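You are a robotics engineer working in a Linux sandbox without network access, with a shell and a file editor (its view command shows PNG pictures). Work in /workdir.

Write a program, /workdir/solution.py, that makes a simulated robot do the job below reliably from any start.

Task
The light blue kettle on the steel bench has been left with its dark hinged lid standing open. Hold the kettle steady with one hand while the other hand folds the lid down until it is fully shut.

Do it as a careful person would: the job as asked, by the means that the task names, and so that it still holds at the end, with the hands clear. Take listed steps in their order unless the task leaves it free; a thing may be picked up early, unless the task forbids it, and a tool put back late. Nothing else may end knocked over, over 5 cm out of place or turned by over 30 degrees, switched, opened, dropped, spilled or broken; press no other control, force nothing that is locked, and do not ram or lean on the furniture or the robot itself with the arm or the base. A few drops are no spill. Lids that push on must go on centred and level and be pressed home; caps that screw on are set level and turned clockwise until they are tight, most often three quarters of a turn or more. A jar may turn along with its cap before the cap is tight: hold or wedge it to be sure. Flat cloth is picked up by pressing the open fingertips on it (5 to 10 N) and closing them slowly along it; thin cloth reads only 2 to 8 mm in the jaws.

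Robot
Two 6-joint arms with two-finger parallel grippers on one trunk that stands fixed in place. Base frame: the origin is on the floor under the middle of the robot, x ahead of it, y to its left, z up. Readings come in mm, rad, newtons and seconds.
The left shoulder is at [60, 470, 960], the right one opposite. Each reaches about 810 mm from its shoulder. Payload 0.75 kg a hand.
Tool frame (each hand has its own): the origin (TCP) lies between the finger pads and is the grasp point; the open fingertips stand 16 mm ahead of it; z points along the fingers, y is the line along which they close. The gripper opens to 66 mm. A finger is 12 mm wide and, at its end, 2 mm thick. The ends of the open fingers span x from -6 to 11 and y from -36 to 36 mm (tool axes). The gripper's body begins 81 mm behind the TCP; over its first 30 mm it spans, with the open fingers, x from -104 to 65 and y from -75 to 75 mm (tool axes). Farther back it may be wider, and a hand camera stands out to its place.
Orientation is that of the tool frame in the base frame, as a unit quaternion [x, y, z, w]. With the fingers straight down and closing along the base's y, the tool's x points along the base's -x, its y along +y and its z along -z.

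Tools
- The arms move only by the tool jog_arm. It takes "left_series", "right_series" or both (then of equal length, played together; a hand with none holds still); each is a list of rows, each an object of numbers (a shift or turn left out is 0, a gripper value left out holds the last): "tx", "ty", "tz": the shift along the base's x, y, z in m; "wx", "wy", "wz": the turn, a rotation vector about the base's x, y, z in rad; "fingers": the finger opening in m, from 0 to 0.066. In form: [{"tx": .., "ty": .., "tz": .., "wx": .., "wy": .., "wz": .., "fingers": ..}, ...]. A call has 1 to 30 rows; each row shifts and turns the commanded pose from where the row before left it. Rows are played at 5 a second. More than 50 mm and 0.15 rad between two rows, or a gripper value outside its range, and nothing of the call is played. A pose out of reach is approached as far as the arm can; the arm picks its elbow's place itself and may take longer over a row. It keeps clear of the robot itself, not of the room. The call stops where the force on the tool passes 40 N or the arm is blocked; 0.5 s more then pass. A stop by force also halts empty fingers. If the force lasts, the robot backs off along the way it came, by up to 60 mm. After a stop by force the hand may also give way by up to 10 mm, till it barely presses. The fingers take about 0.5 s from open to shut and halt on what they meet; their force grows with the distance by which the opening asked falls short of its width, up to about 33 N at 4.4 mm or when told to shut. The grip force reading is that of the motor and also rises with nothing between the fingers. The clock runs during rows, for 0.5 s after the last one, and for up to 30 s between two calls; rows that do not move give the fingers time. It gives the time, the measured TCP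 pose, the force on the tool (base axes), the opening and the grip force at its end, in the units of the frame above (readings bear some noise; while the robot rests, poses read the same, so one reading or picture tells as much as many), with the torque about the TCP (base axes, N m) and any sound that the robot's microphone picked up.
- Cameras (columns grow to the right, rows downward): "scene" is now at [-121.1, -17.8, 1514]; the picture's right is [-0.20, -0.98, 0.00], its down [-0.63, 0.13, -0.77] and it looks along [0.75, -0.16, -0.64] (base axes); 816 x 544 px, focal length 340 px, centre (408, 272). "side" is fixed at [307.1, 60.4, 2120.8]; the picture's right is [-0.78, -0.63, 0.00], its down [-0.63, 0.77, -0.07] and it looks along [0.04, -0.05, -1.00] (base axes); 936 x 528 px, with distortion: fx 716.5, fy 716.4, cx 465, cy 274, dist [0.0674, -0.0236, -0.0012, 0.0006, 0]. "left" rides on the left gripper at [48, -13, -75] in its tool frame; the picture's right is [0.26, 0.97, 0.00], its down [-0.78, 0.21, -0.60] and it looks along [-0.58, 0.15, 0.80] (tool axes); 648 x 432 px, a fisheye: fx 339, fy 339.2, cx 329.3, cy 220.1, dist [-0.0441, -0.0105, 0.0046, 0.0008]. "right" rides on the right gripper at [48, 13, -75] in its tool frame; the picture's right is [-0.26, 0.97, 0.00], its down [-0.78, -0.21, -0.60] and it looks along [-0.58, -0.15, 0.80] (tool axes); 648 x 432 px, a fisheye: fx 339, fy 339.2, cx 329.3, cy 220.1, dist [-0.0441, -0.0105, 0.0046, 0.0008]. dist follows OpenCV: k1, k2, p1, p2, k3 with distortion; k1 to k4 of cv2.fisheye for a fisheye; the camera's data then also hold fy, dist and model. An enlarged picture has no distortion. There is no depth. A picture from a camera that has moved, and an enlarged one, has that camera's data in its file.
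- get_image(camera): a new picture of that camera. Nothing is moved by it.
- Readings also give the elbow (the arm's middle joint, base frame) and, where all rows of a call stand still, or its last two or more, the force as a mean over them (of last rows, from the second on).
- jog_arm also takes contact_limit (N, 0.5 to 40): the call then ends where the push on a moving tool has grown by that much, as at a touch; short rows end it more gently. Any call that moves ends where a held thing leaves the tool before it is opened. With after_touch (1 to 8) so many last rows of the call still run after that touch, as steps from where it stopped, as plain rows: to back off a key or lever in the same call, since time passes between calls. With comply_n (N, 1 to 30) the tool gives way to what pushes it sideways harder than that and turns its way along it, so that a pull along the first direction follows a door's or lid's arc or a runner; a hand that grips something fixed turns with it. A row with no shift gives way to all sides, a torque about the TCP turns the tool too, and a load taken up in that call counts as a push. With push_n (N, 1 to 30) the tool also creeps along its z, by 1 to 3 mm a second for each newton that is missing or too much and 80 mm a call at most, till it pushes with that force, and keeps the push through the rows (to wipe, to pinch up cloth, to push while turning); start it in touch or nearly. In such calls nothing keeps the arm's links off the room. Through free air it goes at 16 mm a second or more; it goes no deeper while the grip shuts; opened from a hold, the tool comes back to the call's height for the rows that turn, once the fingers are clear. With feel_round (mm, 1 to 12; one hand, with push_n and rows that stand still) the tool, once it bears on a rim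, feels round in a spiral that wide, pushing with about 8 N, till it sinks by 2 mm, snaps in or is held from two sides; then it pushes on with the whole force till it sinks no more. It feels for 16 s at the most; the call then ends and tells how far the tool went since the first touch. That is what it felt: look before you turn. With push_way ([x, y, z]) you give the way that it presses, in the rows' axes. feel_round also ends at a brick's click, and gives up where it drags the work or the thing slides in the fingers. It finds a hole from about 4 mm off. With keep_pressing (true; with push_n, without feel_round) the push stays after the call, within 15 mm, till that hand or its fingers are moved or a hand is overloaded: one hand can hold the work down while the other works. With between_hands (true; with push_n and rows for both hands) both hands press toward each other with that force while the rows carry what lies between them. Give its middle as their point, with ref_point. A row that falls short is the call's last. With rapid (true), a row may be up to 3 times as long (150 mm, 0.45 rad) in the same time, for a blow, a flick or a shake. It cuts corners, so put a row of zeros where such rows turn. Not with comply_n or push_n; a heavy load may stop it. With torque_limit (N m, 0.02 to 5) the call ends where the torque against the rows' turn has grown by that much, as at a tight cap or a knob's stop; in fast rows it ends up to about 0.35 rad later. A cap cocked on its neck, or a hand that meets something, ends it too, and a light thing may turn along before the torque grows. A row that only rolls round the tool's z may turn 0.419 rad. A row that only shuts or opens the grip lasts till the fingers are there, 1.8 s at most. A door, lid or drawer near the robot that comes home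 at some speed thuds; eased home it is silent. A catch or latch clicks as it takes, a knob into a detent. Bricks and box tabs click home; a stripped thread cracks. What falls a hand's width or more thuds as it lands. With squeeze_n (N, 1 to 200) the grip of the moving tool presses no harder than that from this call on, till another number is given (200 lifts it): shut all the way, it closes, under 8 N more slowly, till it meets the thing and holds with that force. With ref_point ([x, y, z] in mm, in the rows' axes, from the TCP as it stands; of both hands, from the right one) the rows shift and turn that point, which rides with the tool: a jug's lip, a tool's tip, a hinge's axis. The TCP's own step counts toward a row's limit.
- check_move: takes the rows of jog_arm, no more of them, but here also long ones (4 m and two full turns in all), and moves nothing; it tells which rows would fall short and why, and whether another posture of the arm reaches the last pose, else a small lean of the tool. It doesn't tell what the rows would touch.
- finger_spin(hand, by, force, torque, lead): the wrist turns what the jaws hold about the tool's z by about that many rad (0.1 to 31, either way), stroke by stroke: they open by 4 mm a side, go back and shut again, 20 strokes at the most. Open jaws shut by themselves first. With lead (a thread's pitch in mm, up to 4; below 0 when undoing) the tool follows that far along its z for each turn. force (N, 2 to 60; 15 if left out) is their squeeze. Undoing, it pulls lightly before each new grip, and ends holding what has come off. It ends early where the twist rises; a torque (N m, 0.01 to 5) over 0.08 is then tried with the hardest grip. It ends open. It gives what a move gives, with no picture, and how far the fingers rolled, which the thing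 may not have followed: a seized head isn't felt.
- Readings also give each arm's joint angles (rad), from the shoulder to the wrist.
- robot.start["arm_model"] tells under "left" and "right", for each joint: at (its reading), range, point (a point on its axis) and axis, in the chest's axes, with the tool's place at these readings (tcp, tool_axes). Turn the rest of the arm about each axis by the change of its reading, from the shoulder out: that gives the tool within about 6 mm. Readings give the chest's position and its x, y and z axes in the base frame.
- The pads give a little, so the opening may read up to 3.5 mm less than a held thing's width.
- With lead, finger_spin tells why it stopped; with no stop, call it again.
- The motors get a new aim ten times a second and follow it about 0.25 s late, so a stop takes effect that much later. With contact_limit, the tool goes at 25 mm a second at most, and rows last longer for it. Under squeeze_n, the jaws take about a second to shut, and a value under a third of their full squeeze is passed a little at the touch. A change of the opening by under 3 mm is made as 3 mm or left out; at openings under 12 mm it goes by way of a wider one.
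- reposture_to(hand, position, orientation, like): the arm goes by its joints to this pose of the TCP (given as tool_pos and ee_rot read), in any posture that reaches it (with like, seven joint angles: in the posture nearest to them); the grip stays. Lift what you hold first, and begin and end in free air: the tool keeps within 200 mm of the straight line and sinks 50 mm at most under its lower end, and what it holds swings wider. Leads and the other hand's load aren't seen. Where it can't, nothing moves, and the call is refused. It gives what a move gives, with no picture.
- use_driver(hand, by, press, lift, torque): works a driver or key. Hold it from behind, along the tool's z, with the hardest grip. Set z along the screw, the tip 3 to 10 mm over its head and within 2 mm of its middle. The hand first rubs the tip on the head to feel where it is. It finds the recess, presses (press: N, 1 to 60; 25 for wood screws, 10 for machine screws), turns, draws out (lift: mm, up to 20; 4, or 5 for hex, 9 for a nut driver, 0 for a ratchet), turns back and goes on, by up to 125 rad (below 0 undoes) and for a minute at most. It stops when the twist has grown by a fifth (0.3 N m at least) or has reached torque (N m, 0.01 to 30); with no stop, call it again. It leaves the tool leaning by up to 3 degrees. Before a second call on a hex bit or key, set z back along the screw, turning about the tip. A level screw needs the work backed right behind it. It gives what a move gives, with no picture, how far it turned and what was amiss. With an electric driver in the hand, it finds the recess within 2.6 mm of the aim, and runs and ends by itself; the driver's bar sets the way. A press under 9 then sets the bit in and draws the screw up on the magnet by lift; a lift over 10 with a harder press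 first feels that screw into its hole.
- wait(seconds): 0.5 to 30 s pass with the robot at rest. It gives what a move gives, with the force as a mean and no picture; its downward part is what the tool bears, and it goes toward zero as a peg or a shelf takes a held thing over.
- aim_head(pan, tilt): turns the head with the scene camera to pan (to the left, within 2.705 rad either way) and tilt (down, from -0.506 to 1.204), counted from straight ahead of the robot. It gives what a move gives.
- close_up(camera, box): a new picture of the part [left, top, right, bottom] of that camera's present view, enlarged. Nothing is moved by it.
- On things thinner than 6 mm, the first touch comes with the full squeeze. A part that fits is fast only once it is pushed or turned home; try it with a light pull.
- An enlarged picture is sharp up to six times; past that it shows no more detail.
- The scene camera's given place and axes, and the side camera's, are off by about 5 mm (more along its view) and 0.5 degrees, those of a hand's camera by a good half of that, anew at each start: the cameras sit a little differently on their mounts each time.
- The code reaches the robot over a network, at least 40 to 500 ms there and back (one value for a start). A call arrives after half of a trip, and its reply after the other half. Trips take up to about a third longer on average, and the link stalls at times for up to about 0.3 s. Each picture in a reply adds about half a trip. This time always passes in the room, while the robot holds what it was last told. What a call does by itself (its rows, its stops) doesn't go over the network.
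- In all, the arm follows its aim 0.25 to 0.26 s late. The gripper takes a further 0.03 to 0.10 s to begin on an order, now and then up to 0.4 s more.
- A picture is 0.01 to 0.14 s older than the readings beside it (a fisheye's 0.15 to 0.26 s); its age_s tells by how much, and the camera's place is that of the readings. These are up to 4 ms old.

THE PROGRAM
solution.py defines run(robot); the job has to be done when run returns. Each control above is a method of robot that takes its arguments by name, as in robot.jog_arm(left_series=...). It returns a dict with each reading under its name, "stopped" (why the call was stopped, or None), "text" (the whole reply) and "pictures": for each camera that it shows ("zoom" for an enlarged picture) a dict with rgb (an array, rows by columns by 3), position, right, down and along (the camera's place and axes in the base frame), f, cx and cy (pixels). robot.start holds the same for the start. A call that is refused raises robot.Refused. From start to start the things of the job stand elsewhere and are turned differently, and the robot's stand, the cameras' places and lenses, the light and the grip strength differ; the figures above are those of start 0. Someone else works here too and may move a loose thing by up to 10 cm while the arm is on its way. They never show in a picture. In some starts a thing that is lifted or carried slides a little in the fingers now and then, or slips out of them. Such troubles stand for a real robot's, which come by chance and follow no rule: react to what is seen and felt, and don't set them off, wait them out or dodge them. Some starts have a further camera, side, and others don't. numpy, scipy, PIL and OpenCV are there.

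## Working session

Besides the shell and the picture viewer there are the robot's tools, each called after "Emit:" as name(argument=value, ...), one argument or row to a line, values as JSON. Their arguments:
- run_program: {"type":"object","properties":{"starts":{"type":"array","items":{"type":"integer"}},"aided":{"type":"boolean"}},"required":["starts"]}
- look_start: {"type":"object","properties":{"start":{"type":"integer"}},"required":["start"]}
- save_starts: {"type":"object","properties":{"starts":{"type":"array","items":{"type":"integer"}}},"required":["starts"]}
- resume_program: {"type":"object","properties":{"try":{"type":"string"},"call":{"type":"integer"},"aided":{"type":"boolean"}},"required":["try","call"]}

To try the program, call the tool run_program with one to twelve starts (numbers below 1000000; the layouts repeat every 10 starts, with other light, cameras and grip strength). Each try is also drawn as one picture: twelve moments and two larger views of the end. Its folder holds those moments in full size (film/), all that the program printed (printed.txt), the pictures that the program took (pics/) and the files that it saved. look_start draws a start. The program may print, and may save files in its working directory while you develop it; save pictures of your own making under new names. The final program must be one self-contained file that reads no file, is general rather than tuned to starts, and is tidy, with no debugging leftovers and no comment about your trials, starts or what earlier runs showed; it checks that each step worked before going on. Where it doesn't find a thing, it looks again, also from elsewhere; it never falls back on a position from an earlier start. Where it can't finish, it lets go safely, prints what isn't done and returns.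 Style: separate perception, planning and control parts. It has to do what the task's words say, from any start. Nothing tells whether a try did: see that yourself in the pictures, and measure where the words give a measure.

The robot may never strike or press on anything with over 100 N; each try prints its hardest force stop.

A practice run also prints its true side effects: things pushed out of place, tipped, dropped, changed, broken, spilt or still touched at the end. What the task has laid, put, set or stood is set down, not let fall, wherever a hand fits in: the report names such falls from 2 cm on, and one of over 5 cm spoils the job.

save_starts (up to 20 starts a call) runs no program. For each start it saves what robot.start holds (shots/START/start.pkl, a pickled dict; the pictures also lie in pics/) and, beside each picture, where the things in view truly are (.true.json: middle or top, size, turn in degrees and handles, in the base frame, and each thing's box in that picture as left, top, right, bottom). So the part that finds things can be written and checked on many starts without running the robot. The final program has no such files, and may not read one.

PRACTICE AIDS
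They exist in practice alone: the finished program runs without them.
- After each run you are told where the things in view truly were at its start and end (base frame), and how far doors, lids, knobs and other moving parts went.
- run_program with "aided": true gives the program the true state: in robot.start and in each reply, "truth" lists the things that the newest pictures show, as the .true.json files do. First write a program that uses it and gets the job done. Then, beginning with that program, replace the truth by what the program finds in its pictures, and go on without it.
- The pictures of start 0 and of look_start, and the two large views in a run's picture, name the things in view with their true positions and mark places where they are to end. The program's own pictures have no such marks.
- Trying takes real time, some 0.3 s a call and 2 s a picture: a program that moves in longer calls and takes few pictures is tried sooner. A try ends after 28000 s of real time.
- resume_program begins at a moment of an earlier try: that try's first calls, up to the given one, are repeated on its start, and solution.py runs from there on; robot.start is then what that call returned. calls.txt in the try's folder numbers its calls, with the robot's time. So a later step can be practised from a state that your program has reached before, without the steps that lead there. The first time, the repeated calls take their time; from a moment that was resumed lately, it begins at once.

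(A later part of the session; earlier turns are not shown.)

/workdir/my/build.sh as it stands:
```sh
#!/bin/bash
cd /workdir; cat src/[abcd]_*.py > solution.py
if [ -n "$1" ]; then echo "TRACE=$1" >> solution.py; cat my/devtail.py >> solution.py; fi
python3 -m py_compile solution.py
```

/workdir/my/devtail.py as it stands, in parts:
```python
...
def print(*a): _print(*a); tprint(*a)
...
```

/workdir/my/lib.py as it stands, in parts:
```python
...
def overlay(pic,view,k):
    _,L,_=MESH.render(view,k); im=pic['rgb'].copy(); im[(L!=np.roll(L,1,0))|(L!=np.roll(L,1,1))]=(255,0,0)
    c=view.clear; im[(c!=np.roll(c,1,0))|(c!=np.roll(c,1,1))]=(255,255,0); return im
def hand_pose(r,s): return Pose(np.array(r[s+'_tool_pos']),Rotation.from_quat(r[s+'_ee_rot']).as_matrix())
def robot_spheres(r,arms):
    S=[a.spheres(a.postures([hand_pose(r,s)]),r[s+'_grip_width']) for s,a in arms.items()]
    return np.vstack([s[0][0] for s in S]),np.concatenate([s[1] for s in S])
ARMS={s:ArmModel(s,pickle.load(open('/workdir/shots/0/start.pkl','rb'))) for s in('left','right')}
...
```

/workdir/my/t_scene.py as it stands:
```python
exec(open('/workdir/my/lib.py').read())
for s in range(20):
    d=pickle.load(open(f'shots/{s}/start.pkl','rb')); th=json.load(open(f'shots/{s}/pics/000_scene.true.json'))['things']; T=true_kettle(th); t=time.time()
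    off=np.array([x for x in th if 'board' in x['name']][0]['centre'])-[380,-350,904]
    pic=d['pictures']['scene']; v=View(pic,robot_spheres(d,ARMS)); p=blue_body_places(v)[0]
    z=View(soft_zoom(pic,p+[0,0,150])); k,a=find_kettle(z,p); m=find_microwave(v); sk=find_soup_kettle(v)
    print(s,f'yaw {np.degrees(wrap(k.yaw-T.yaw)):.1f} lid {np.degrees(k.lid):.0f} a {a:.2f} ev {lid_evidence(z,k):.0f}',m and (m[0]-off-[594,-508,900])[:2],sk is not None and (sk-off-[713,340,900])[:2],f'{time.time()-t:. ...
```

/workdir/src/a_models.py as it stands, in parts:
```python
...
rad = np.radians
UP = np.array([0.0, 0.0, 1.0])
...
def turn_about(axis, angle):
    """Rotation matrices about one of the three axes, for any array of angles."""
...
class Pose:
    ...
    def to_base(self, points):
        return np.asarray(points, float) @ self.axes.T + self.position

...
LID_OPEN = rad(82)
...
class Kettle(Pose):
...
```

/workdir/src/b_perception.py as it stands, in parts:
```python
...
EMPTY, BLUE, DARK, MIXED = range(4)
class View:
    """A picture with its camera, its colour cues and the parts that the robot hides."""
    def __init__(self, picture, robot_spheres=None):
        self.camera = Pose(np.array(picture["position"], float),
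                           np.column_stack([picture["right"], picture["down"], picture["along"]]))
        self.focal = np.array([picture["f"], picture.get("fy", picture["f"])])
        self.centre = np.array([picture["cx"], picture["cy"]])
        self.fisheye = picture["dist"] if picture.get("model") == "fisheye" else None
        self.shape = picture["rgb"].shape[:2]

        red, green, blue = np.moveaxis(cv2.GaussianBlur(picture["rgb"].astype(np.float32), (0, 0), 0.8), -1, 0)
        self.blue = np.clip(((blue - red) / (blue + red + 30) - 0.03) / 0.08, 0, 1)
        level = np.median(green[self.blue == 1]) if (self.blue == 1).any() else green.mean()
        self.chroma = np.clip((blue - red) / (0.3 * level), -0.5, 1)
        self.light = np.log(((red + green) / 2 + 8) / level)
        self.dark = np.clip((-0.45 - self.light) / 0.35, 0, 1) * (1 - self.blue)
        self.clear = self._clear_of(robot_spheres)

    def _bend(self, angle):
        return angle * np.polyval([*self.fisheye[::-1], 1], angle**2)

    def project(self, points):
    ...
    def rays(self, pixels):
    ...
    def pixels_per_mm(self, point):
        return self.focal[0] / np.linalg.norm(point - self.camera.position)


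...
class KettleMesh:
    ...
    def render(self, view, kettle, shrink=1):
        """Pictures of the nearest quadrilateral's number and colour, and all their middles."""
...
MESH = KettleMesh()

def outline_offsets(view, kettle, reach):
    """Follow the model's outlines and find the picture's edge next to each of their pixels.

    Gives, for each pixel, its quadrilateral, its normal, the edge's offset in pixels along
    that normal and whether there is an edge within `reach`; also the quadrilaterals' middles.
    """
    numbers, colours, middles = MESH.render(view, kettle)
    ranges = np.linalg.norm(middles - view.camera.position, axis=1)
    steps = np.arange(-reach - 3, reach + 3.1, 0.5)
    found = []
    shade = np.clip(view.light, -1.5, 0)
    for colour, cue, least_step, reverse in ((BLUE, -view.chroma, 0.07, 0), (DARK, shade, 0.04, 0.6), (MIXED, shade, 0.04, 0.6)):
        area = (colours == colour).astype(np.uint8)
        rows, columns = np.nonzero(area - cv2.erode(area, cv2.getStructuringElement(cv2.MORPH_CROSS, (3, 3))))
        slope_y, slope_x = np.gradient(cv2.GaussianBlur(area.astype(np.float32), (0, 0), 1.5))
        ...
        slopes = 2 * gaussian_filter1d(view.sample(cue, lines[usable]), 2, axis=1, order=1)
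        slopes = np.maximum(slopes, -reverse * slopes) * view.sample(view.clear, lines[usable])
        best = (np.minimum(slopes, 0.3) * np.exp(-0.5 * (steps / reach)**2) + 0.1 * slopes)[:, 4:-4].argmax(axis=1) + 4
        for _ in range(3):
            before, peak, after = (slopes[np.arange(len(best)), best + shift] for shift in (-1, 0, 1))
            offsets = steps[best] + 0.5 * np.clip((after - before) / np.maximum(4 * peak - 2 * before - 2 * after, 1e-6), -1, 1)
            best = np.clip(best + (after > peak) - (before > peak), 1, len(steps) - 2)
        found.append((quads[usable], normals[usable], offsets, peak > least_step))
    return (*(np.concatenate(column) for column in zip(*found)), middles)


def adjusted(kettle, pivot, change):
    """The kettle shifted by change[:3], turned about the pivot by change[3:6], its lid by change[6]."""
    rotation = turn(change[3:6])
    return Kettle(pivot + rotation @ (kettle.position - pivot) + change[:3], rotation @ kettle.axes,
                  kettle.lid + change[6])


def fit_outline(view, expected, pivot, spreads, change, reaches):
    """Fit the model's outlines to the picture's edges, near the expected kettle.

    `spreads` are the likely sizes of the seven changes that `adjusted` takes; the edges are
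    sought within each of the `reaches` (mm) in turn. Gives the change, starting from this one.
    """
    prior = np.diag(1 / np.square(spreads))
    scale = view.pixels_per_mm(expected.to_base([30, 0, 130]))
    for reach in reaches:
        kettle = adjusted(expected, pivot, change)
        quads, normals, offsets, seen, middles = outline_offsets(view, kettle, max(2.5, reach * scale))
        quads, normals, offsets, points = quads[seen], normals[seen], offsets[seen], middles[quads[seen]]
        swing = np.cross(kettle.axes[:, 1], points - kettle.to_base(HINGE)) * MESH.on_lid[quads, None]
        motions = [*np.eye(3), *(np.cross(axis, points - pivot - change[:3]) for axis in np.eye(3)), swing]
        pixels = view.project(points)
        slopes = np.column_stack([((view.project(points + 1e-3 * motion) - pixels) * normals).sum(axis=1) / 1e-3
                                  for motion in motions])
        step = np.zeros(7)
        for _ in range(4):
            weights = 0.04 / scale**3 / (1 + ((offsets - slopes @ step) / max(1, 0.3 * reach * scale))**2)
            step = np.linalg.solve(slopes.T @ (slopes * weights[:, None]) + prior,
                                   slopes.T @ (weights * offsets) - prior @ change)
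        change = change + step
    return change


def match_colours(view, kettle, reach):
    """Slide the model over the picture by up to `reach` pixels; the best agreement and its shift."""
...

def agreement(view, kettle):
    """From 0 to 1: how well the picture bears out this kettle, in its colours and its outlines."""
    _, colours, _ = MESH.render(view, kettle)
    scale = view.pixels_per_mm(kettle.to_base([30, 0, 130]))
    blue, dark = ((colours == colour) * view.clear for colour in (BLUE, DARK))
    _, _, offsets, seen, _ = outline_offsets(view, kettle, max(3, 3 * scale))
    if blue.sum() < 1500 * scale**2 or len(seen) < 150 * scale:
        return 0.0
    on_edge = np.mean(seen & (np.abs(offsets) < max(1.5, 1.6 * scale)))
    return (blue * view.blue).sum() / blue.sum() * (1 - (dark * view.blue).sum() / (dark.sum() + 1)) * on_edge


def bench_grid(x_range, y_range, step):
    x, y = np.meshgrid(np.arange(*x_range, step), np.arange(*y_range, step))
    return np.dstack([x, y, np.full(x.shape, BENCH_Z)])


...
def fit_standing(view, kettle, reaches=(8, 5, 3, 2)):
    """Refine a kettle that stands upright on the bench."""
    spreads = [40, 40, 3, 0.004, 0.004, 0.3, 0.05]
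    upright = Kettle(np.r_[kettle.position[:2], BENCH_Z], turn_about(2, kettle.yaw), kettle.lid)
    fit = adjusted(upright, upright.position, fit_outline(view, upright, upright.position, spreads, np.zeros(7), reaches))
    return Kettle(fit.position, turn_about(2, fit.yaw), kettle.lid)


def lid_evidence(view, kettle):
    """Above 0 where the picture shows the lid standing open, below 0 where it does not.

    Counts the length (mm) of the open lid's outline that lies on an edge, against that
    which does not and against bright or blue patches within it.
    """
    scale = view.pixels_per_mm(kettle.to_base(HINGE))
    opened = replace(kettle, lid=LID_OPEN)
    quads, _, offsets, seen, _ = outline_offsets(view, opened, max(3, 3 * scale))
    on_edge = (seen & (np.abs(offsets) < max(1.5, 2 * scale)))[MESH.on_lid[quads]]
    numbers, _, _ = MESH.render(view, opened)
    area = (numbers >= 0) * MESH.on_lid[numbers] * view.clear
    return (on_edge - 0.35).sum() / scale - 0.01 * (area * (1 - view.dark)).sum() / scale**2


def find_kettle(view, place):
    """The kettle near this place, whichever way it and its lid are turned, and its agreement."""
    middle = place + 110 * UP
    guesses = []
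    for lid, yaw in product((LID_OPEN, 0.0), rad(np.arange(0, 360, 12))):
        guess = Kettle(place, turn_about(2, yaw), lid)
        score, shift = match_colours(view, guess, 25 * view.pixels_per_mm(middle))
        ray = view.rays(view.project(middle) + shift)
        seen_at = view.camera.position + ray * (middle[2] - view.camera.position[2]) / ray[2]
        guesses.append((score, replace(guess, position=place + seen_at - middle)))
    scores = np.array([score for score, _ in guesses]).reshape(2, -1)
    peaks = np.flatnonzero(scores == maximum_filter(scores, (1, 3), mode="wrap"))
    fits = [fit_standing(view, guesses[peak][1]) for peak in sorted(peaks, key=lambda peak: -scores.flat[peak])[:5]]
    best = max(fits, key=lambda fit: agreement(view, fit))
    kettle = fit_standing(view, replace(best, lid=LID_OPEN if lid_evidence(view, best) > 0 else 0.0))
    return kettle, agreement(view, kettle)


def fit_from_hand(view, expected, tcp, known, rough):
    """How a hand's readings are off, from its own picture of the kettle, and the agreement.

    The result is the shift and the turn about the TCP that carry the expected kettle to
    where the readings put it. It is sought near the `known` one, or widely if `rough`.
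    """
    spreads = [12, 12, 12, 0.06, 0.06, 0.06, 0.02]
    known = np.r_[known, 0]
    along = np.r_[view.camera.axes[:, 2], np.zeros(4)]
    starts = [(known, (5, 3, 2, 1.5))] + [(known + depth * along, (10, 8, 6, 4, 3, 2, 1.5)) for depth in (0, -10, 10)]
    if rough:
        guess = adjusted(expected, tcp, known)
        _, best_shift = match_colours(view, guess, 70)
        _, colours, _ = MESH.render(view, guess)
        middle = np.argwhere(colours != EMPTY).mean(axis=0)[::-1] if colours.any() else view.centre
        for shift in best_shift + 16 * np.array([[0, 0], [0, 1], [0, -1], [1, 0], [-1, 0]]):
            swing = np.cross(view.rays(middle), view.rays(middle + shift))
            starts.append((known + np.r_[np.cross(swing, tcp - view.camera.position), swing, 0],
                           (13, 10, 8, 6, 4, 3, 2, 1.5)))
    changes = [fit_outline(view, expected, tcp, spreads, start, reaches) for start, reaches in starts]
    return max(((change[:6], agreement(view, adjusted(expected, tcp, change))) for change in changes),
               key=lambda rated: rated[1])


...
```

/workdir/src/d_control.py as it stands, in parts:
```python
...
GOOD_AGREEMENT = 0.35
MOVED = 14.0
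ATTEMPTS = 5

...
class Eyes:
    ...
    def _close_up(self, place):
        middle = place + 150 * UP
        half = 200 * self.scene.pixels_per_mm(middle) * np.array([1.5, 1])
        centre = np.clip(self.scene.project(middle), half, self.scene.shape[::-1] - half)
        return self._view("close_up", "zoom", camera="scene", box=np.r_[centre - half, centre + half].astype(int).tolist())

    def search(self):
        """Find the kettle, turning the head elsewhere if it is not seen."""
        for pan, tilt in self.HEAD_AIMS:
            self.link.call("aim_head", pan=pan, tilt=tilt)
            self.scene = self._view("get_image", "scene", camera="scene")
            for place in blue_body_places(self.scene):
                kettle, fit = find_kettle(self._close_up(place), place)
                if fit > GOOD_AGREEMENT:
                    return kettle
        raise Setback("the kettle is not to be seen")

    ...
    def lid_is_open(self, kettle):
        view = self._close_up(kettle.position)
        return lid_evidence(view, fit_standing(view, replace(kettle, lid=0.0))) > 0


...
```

View /workdir/my/z.png

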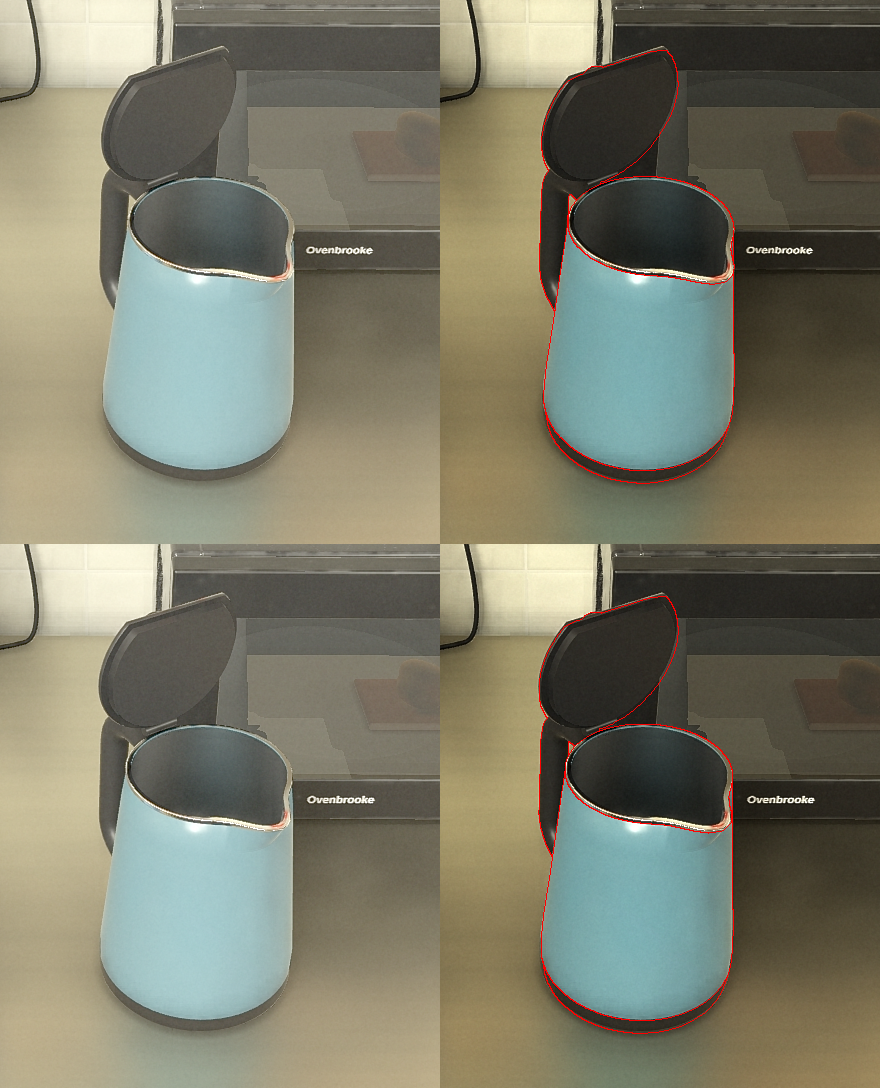

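```bash
cd /workdir; export OMP_NUM_THREADS=1; cat > /tmp/a.py <<'EOF'
import sys; sys.path.insert(0,'/workdir/my')
from lib import *
np.set_printoptions(precision=2,suppress=True)
for run,ns in (('007_start7',(11,13,16,29,36)),('007_start4',(11,14,16,31,34,39))):
  L=pickle.load(open(f'runs/{run}/log.pkl','rb'))
  for e in L:
    if 'error' not in e or e['n'] not in ns: continue
    name,pic=next(iter(e['pics'].items())); v=View(pic,robot_spheres(e['r'],ARMS))
    k=adjusted(Kettle(*e['expected']),hand_pose(e['r'],name).position,np.r_[e['error'],0])
    _,C,_=MESH.render(v,k); R,G,B=np.moveaxis(cv2.GaussianBlur(pic['rgb'].astype(np.float32),(0,0),.8),-1,0)
    c=(B-R)/(B+R+30); d=((G+B)/2-R)/((G+B)/2+R+10)
    f=lambda q,m: np.percentile(q[(C==m)&(v.clear>0)],[10,50,90])
    print(run[-1],e['n'],name[0],'G',f(G,BLUE).round(),'c',f(c,BLUE),f(c,DARK),f(c,EMPTY),'d',f(d,BLUE),f(d,DARK),f(d,EMPTY))
EOF
python3 /tmp/a.py
```

```text
7 11 l G [ 52. 107. 162.] c [0.05 0.12 0.16] [-0.13 -0.07 -0.03] [-0.16 -0.1  -0.06] d [0.08 0.13 0.17] [-0.09 -0.05 -0.02] [-0.1  -0.06 -0.04]
7 13 l G [ 42.  72. 125.] c [0.05 0.11 0.14] [-0.11 -0.05 -0.03] [-0.15 -0.1  -0.07] d [0.08 0.13 0.15] [-0.08 -0.04 -0.01] [-0.1  -0.07 -0.04]
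7 16 l G [30. 45. 63.] c [0.01 0.08 0.11] [-0.1  -0.06 -0.03] [-0.15 -0.1  -0.06] d [0.04 0.11 0.15] [-0.08 -0.04 -0.01] [-0.11 -0.07 -0.04]
7 29 r G [52. 63. 77.] c [-0.13 -0.02  0.05] [-0.16 -0.07 -0.05] [-0.23 -0.14 -0.06] d [-0.09  0.01  0.09] [-0.13 -0.06 -0.04] [-0.17 -0.09 -0.04]
7 36 r G [39. 49. 87.] c [-0.13 -0.02  0.07] [-0.17 -0.07 -0.05] [-0.23 -0.13 -0.06] d [-0.08  0.01  0.11] [-0.16 -0.07 -0.04] [-0.17 -0.09 -0.04]
4 11 r G [ 70.  91. 107.] c [0.09 0.12 0.15] [-0.1  -0.05 -0.04] [-0.19 -0.1  -0.03] d [0.11 0.14 0.16] [-0.07 -0.03 -0.02] [-0.14 -0.06 -0.01]
4 14 r G [ 68.  88. 113.] c [0.07 0.1  0.15] [-0.11 -0.05 -0.03] [-0.19 -0.1  -0.02] d [0.09 0.12 0.16] [-0.08 -0.03 -0.02] [-0.13 -0.06 -0.  ]
4 16 r G [60. 74. 94.] c [0.05 0.09 0.15] [-0.12 -0.07 -0.03] [-0.18 -0.1  -0.02] d [0.07 0.11 0.17] [-0.09 -0.05 -0.02] [-0.13 -0.06  0.  ]
4 31 l G [100. 122. 138.] c [0.   0.13 0.16] [-0.12 -0.09 -0.06] [-0.21 -0.12 -0.06] d [0.02 0.14 0.17] [-0.1  -0.07 -0.04] [-0.15 -0.08 -0.04]
4 34 l G [ 95. 108. 119.] c [0.1  0.13 0.15] [-0.12 -0.09 -0.05] [-0.19 -0.12 -0.06] d [0.11 0.14 0.16] [-0.09 -0.07 -0.04] [-0.13 -0.08 -0.04]
4 39 l G [ 83. 104. 127.] c [0.08 0.11 0.14] [-0.12 -0.09 -0.06] [-0.17 -0.11 -0.06] d [0.09 0.12 0.15] [-0.1  -0.07 -0.04] [-0.12 -0.07 -0.04]
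```

```bash
cd /workdir; export OMP_NUM_THREADS=1; python3 - <<'EOF'
p='src/b_perception.py'; s=open(p).read()
old=s[s.index("        red, green, blue = np.moveaxis"):s.index("        self.clear = self._clear_of")]
new='''        red, green, blue = np.moveaxis(cv2.GaussianBlur(picture["rgb"].astype(np.float32), (0, 0), 0.8), -1, 0)
        total = (green + blue) / 2 + red + 10
        tint = ((green + blue) / 2 - red) / total
        tint -= np.percentile(tint[total > 40], 40)
        self.blue = np.clip((tint - 0.06) / 0.07, 0, 1)
        self.chroma = np.clip(tint * total / cv2.GaussianBlur(total, (0, 0), 10) / 0.18, -0.3, 1.3)
        level = np.median(green[self.blue == 1]) if (self.blue == 1).any() else green.mean()
        self.light = np.log(((red + green) / 2 + 8) / level)
        self.dark = np.clip((-0.45 - self.light) / 0.35, 0, 1) * (1 - self.blue)
'''
s=s.replace(old,new)
old=s[s.index("def agreement(view, kettle):"):s.index("def bench_grid")]
new='''def evidence(view, kettle):
    """Lengths (mm) of the model's outline that do and do not lie on an edge of the picture,
    and the areas (mm2) of its surface that do and do not have the right colour."""
    scale = view.pixels_per_mm(kettle.to_base([30, 0, 130]))
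    rendering = MESH.render(view, kettle)
    _, _, offsets, seen = outline_offsets(view, rendering, max(3, 3 * scale))
    on_edge = seen & (np.abs(offsets) < max(1.5, 1.6 * scale))
    blue, dark = ((rendering[1] == colour) * view.clear / scale**2 for colour in (BLUE, DARK))
    right, wrong = (blue * view.blue).sum(), (blue * (1 - view.blue) + dark * view.blue).sum()
    return on_edge.sum() / scale, (~on_edge).sum() / scale, right, wrong


def agreement(view, kettle):
    """From 0 to 1: how well the picture bears out this kettle."""
    on_edge, off_edge, right, wrong = evidence(view, kettle)
    return on_edge / (on_edge + off_edge + 30) * np.sqrt(right / (right + wrong + 100))


def support(view, kettle):
    """How much of the picture this kettle explains; for choosing among guesses."""
    on_edge, off_edge, right, wrong = evidence(view, kettle)
    return on_edge - 0.6 * off_edge + 0.02 * (right - wrong)


'''
s=s.replace(old,new)
s=s.replace("def outline_offsets(view, kettle, reach):","def outline_offsets(view, rendering, reach):")
s=s.replace("""that normal and whether there is an edge within `reach`; also the quadrilaterals' middles.
    \"\"\"
    numbers, colours, middles = MESH.render(view, kettle)""","""that normal and whether there is an edge within `reach`.
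    \"\"\"
    numbers, colours, middles = rendering""")
s=s.replace("    return (*(np.concatenate(column) for column in zip(*found)), middles)","    return [np.concatenate(column) for column in zip(*found)]")
s=s.replace("""        quads, normals, offsets, seen, middles = outline_offsets(view, kettle, max(2.5, reach * scale))
        quads, normals, offsets, points = quads[seen], normals[seen], offsets[seen], middles[quads[seen]]
""","""        rendering = MESH.render(view, kettle)
        quads, normals, offsets, seen = outline_offsets(view, rendering, max(2.5, reach * scale))
        quads, normals, offsets, points = quads[seen], normals[seen], offsets[seen], rendering[2][quads[seen]]
""")
old=s[s.index("def lid_evidence"):s.index("def fit_from_hand")]
new='''def find_kettle(view, place):
    """The kettle near this place, whichever way it and its lid are turned."""
    middle = place + 110 * UP
    guesses = [Kettle(place, turn_about(2, yaw), lid) for lid in (LID_OPEN, 0.0) for yaw in rad(np.arange(0, 360, 12))]
    _, shift, guess = max(((*match_colours(view, guess, 25 * view.pixels_per_mm(middle)), guess) for guess in guesses),
                          key=lambda match: match[0])
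    ray = view.rays(view.project(middle) + shift)
    seen_at = view.camera.position + ray * (middle[2] - view.camera.position[2]) / ray[2]
    body = fit_standing(view, replace(guess, position=place + seen_at - middle))
    fits = [fit_standing(view, replace(guess, position=body.position), (9, 5)) for guess in guesses]
    fits = [fit_standing(view, fit) for fit in sorted(fits, key=lambda fit: -support(view, fit))[:4]]
    return max(fits, key=lambda fit: support(view, fit))


'''
s=s.replace(old,new)
s=s.replace("""    return max(((change[:6], agreement(view, adjusted(expected, tcp, change))) for change in changes),
               key=lambda rated: rated[1])
""","""    best = max(changes, key=lambda change: support(view, adjusted(expected, tcp, change)))
    return best[:6], agreement(view, adjusted(expected, tcp, best))
""")
open(p,'w').write(s)
p='src/d_control.py'; s=open(p).read()
s=s.replace("""                kettle, fit = find_kettle(self._close_up(place), place)
                if fit > GOOD_AGREEMENT:
""","""                view = self._close_up(place)
                kettle = find_kettle(view, place)
                if agreement(view, kettle) > GOOD_AGREEMENT:
""")
s=s.replace("        return lid_evidence(view, fit_standing(view, replace(kettle, lid=0.0))) > 0","""        opened, shut = (support(view, fit_standing(view, replace(kettle, lid=lid))) for lid in (LID_OPEN, 0.0))
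        return opened > shut""")
open(p,'w').write(s)
p='my/t_scene.py'; s=open(p).read()
s=s.replace("k,a=find_kettle(z,p);","k=find_kettle(z,p); a=agreement(z,k); ev=support(z,replace(k,lid=LID_OPEN))-support(z,replace(k,lid=0));").replace("{lid_evidence(z,k):.0f}","{ev:.0f}")
open(p,'w').write(s)
EOF
cat > my/t_hand.py <<'EOF'
import sys; sys.path.insert(0,'/workdir/my')
from lib import *
from multiprocessing import Pool
np.set_printoptions(precision=1,suppress=True)
def one(run):
    out=[]; known={}
    for e in pickle.load(open(run+'/log.pkl','rb')):
        if 'error' not in e: continue
        name,pic=next(iter(e['pics'].items())); v=View(pic,robot_spheres(e['r'],ARMS)); t=time.time()
        err,a=fit_from_hand(v,Kettle(*e['expected']),hand_pose(e['r'],name).position,e['known'] if e['rough'] else known[name],e['rough']); known[name]=err
        out.append(f"{run[5:]} #{e['n']} {name[0]} {err[:3]} {np.degrees(err[3:])} a={a:.2f} {time.time()-t:.1f}s")
    return '\n'.join(out)
if __name__=='__main__':
    print('\n'.join(Pool(8).map(one,sys.argv[1:])))
EOF
nproc; python3 my/t_scene.py ; python3 my/t_hand.py runs/007_start7 runs/007_start4
```

```text
1
0 yaw 0.2 lid 82 a 0.74 ev 247 [ 2. 10.] [ 3. 22.] 6.3s
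1 yaw 0.1 lid 82 a 0.65 ev 143 [ 32. -20.] [23. 10.] 6.1s
2 yaw 0.0 lid 82 a 0.81 ev 192 [-22.   4.] [-33.  -2.] 6.1s
3 yaw 0.6 lid 82 a 0.71 ev 138 [2. 4.] [-1. 18.] 6.1s
4 yaw 1.0 lid 82 a 0.65 ev 157 [  8. -14.] [3. 6.] 6.1s
5 yaw 0.3 lid 82 a 0.73 ev 79 [-16.  20.] [-29.   6.] 6.2s
6 yaw -0.2 lid 82 a 0.72 ev 113 [18.  4.] [13. 16.] 6.4s
7 yaw -0.5 lid 82 a 0.70 ev 191 [-12.  10.] [-23.  -2.] 6.3s
8 yaw 0.6 lid 82 a 0.79 ev 231 [-4.  4.] [-9. 18.] 6.2s
9 yaw -0.3 lid 82 a 0.75 ev 211 [2. 8.] [-1.  8.] 6.0s
10 yaw -1.2 lid 82 a 0.71 ev 228 [ 14. -14.] [15.  6.] 6.0s
11 yaw -0.4 lid 82 a 0.70 ev 164 [-16.  10.] [-17.  10.] 6.5s
12 yaw -0.4 lid 82 a 0.82 ev 232 [ 8. -2.] [-5.  6.] 6.6s
13 yaw -0.0 lid 82 a 0.70 ev 126 [-4. 10.] [-1.  6.] 6.5s
14 yaw 0.4 lid 82 a 0.66 ev 181 [-16.  10.] [-1.  2.] 7.0s
15 yaw 1.0 lid 82 a 0.78 ev 204 [ 8. 20.] [-13.  18.] 6.7s
16 yaw 0.6 lid 82 a 0.74 ev 134 [-18.  -2.] [-23.  -4.] 6.3s
17 yaw -0.0 lid 82 a 0.69 ev 121 [ 18. -14.] [5. 2.] 6.6s
18 yaw 0.3 lid 82 a 0.80 ev 174 [-16.   4.] [-29.   2.] 6.3s
19 yaw -0.5 lid 82 a 0.76 ev 97 [-4. -4.] [-1.  4.] 6.4s
007_start7 #11 l [ 0.4 -2.7  2.5] [-2.   4.1  1.7] a=0.83 1.3s
007_start7 #13 l [ 3.5 -6.   2.4] [-2.3  3.7  0.2] a=0.74 0.6s
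007_start7 #16 l [ 0.5 -6.4  8.5] [-1.5  2.1 -0.1] a=0.37 0.6s
007_start7 #29 r [ 6.7 -0.2 13.4] [ 0.4  1.7 -1.2] a=0.45 1.3s
007_start7 #36 r [ 7.3  1.2 14. ] [ 0.3  1.5 -1.2] a=0.50 1.2s
007_start7 #53 l [-7.8  5.5  4.6] [-1.8  4.3  2.4] a=0.61 1.4s
007_start7 #55 l [-5.2  8.9  4.6] [-1.6  4.7  0.2] a=0.61 0.6s
007_start7 #58 l [-2.8 -0.9  0.4] [-0.1  0.1  0. ] a=0.14 0.6s
007_start7 #72 l [-2.6  1.7  3.7] [-2.7  3.2  1. ] a=0.52 1.3s
007_start7 #75 l [-7.  10.6  3.3] [-2.   4.2  0.1] a=0.54 0.6s
007_start7 #77 l [-1.2 -2.7  0.8] [-0.2  0.1  0.3] a=0.15 0.6s
007_start7 #91 l [-1.3  0.1  1.2] [-3.4  3.4  2. ] a=0.59 1.4s
007_start7 #93 l [-2.3  5.8  2.8] [-2.2  3.7  0.7] a=0.65 0.6s
007_start7 #95 l [ 0.5 -4.  -1.6] [-0.3  0.7  0.5] a=0.22 0.6s
007_start7 #109 l [-4.1  4.4  2.8] [-2.3  3.   1. ] a=0.57 1.3s
007_start7 #111 l [-6.2 10.8  3.3] [-1.8  4.   0.1] a=0.52 0.5s
007_start7 #116 l [-1.6 -0.7  1.3] [-0.3  0.3  0.2] a=0.11 0.6s
007_start4 #11 r [ -3.6   8.9 -12.4] [-0.8  1.6  0.3] a=0.59 1.3s
007_start4 #14 r [ -3.6   8.7 -11.1] [-0.7  1.7  0.7] a=0.53 0.6s
007_start4 #16 r [-3.5 12.3 -9.7] [-1.   2.3  0.4] a=0.64 0.6s
007_start4 #31 l [-13.8 -18.1  -6.6] [-2.1  0.5 -1.3] a=0.73 1.3s
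007_start4 #34 l [-13.6 -18.1  -8.3] [-1.8  0.7 -1.3] a=0.71 0.5s
007_start4 #39 l [-14.8 -16.3  -7.4] [-1.2  1.   0.1] a=0.64 0.5s
```

```bash
cd /workdir; export OMP_NUM_THREADS=1; grep handfit runs/007_start4/trace.txt; cat > /tmp/a.py <<'EOF'
import sys; sys.path.insert(0,'/workdir/my')
from lib import *
np.set_printoptions(precision=1,suppress=True)
L=pickle.load(open('runs/007_start4/log.pkl','rb'))
E={e['n']:e for e in L}
ims=[]
for n in (11,34):
    e=E[n]; name,pic=next(iter(e['pics'].items())); k=Kettle(*e['expected']); print(k.lid); h=hand_pose(e['r'],name); v=View(pic,robot_spheres(e['r'],ARMS))
    c=fit_outline(v,k,h.position,[12,12,12,.06,.06,.06,.02],np.r_[e['error'],0],(5,3,2,1.5))
    err,a=fit_from_hand(v,k,h.position,e['known'],e['rough'])
    row=[]
    for cc in (c,np.r_[err,0]):
        kk=adjusted(k,h.position,cc); print(n,cc[:3],np.degrees(cc[3:]),np.round(evidence(v,kk)),support(v,kk)); row.append(overlay(pic,v,kk))
    ims.append(np.hstack(row))
cv2.imwrite('my/z.png',np.vstack(ims)[...,::-1])
EOF
python3 /tmp/a.py
```

```text
  handfit #11 [ -2.9   7.9 -12.6] [-0.7  1.7  0.8] a=0.53
  handfit #14 [ -3.5   8.5 -11. ] [-0.5  1.6  0.8] a=0.45
  handfit #16 [ -3.7  11.8 -10.3] [-0.6  2.2  0.6] a=0.45
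  handfit #31 [-12.8 -10.3  -6.1] [-2.9  0.4 -3. ] a=0.64
  handfit #34 [-15.   -9.2  -8.2] [-3.  -0.4 -3.6] a=0.68
  handfit #39 [-17.2  -7.9  -7.1] [-3.  -0.4 -3.1] a=0.61
1.4311699866353502
11 [ -3.6   9.1 -12.4] [-0.8  1.6  0.3  0.4] [  570.   343. 14031.   863.] 627.6636821922365
11 [ -3.6   8.9 -12.4] [-0.8  1.6  0.3  0. ] [  571.   343. 14017.   857.] 628.0748148174255
1.4311699866353502
34 [-15.1  -9.2  -8.1] [-3.2 -0.3 -3.6  0.4] [ 574.  187. 9048.  270.] 637.7160666098208
34 [-15.   -9.3  -8.2] [-3.2 -0.2 -3.6  0. ] [ 570.  193. 9068.  269.] 630.7036997604166
```

View /workdir/my/z.png

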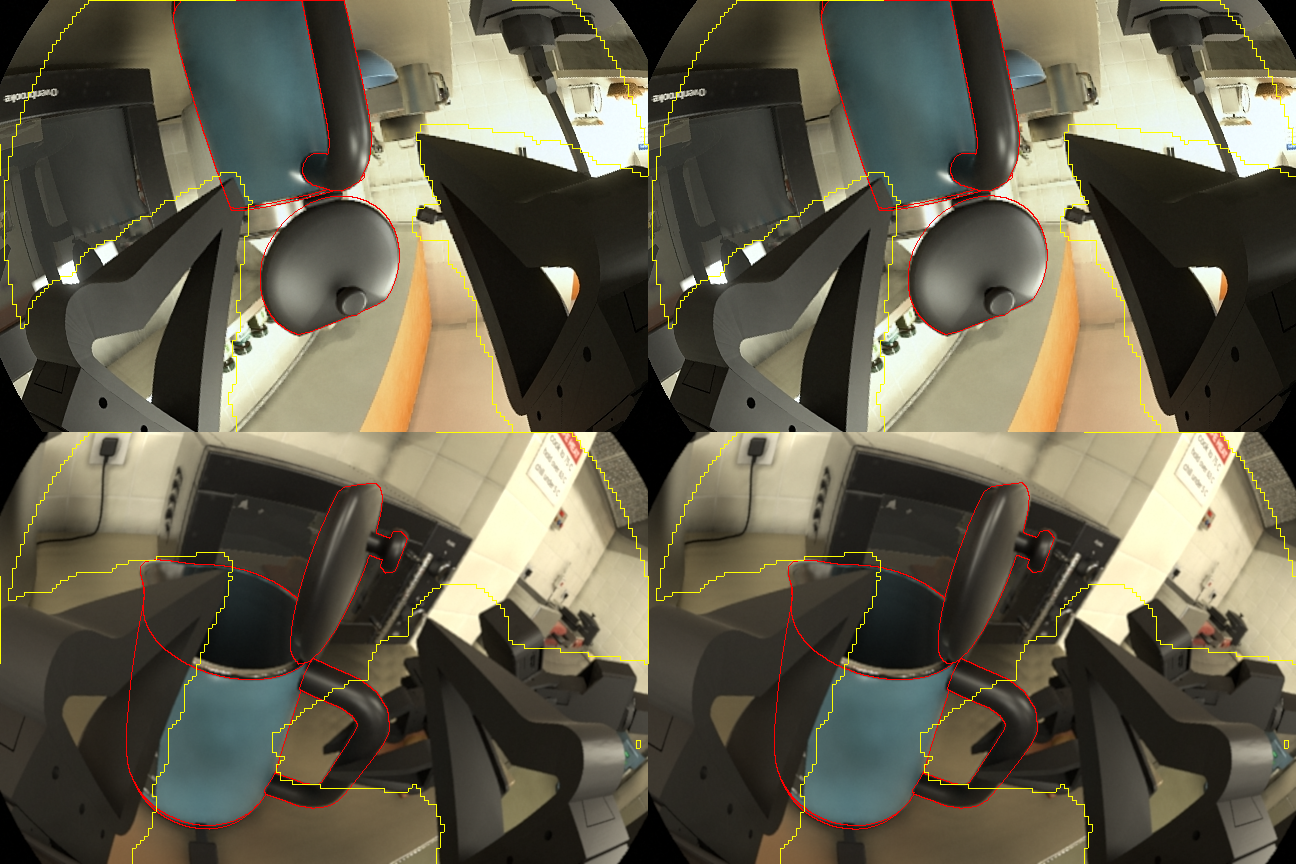

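```bash
cd /workdir; sed -i 's/^ATTEMPTS = 5/ATTEMPTS = 2/' src/d_control.py; my/build.sh 2
```

```text
(no output)
```

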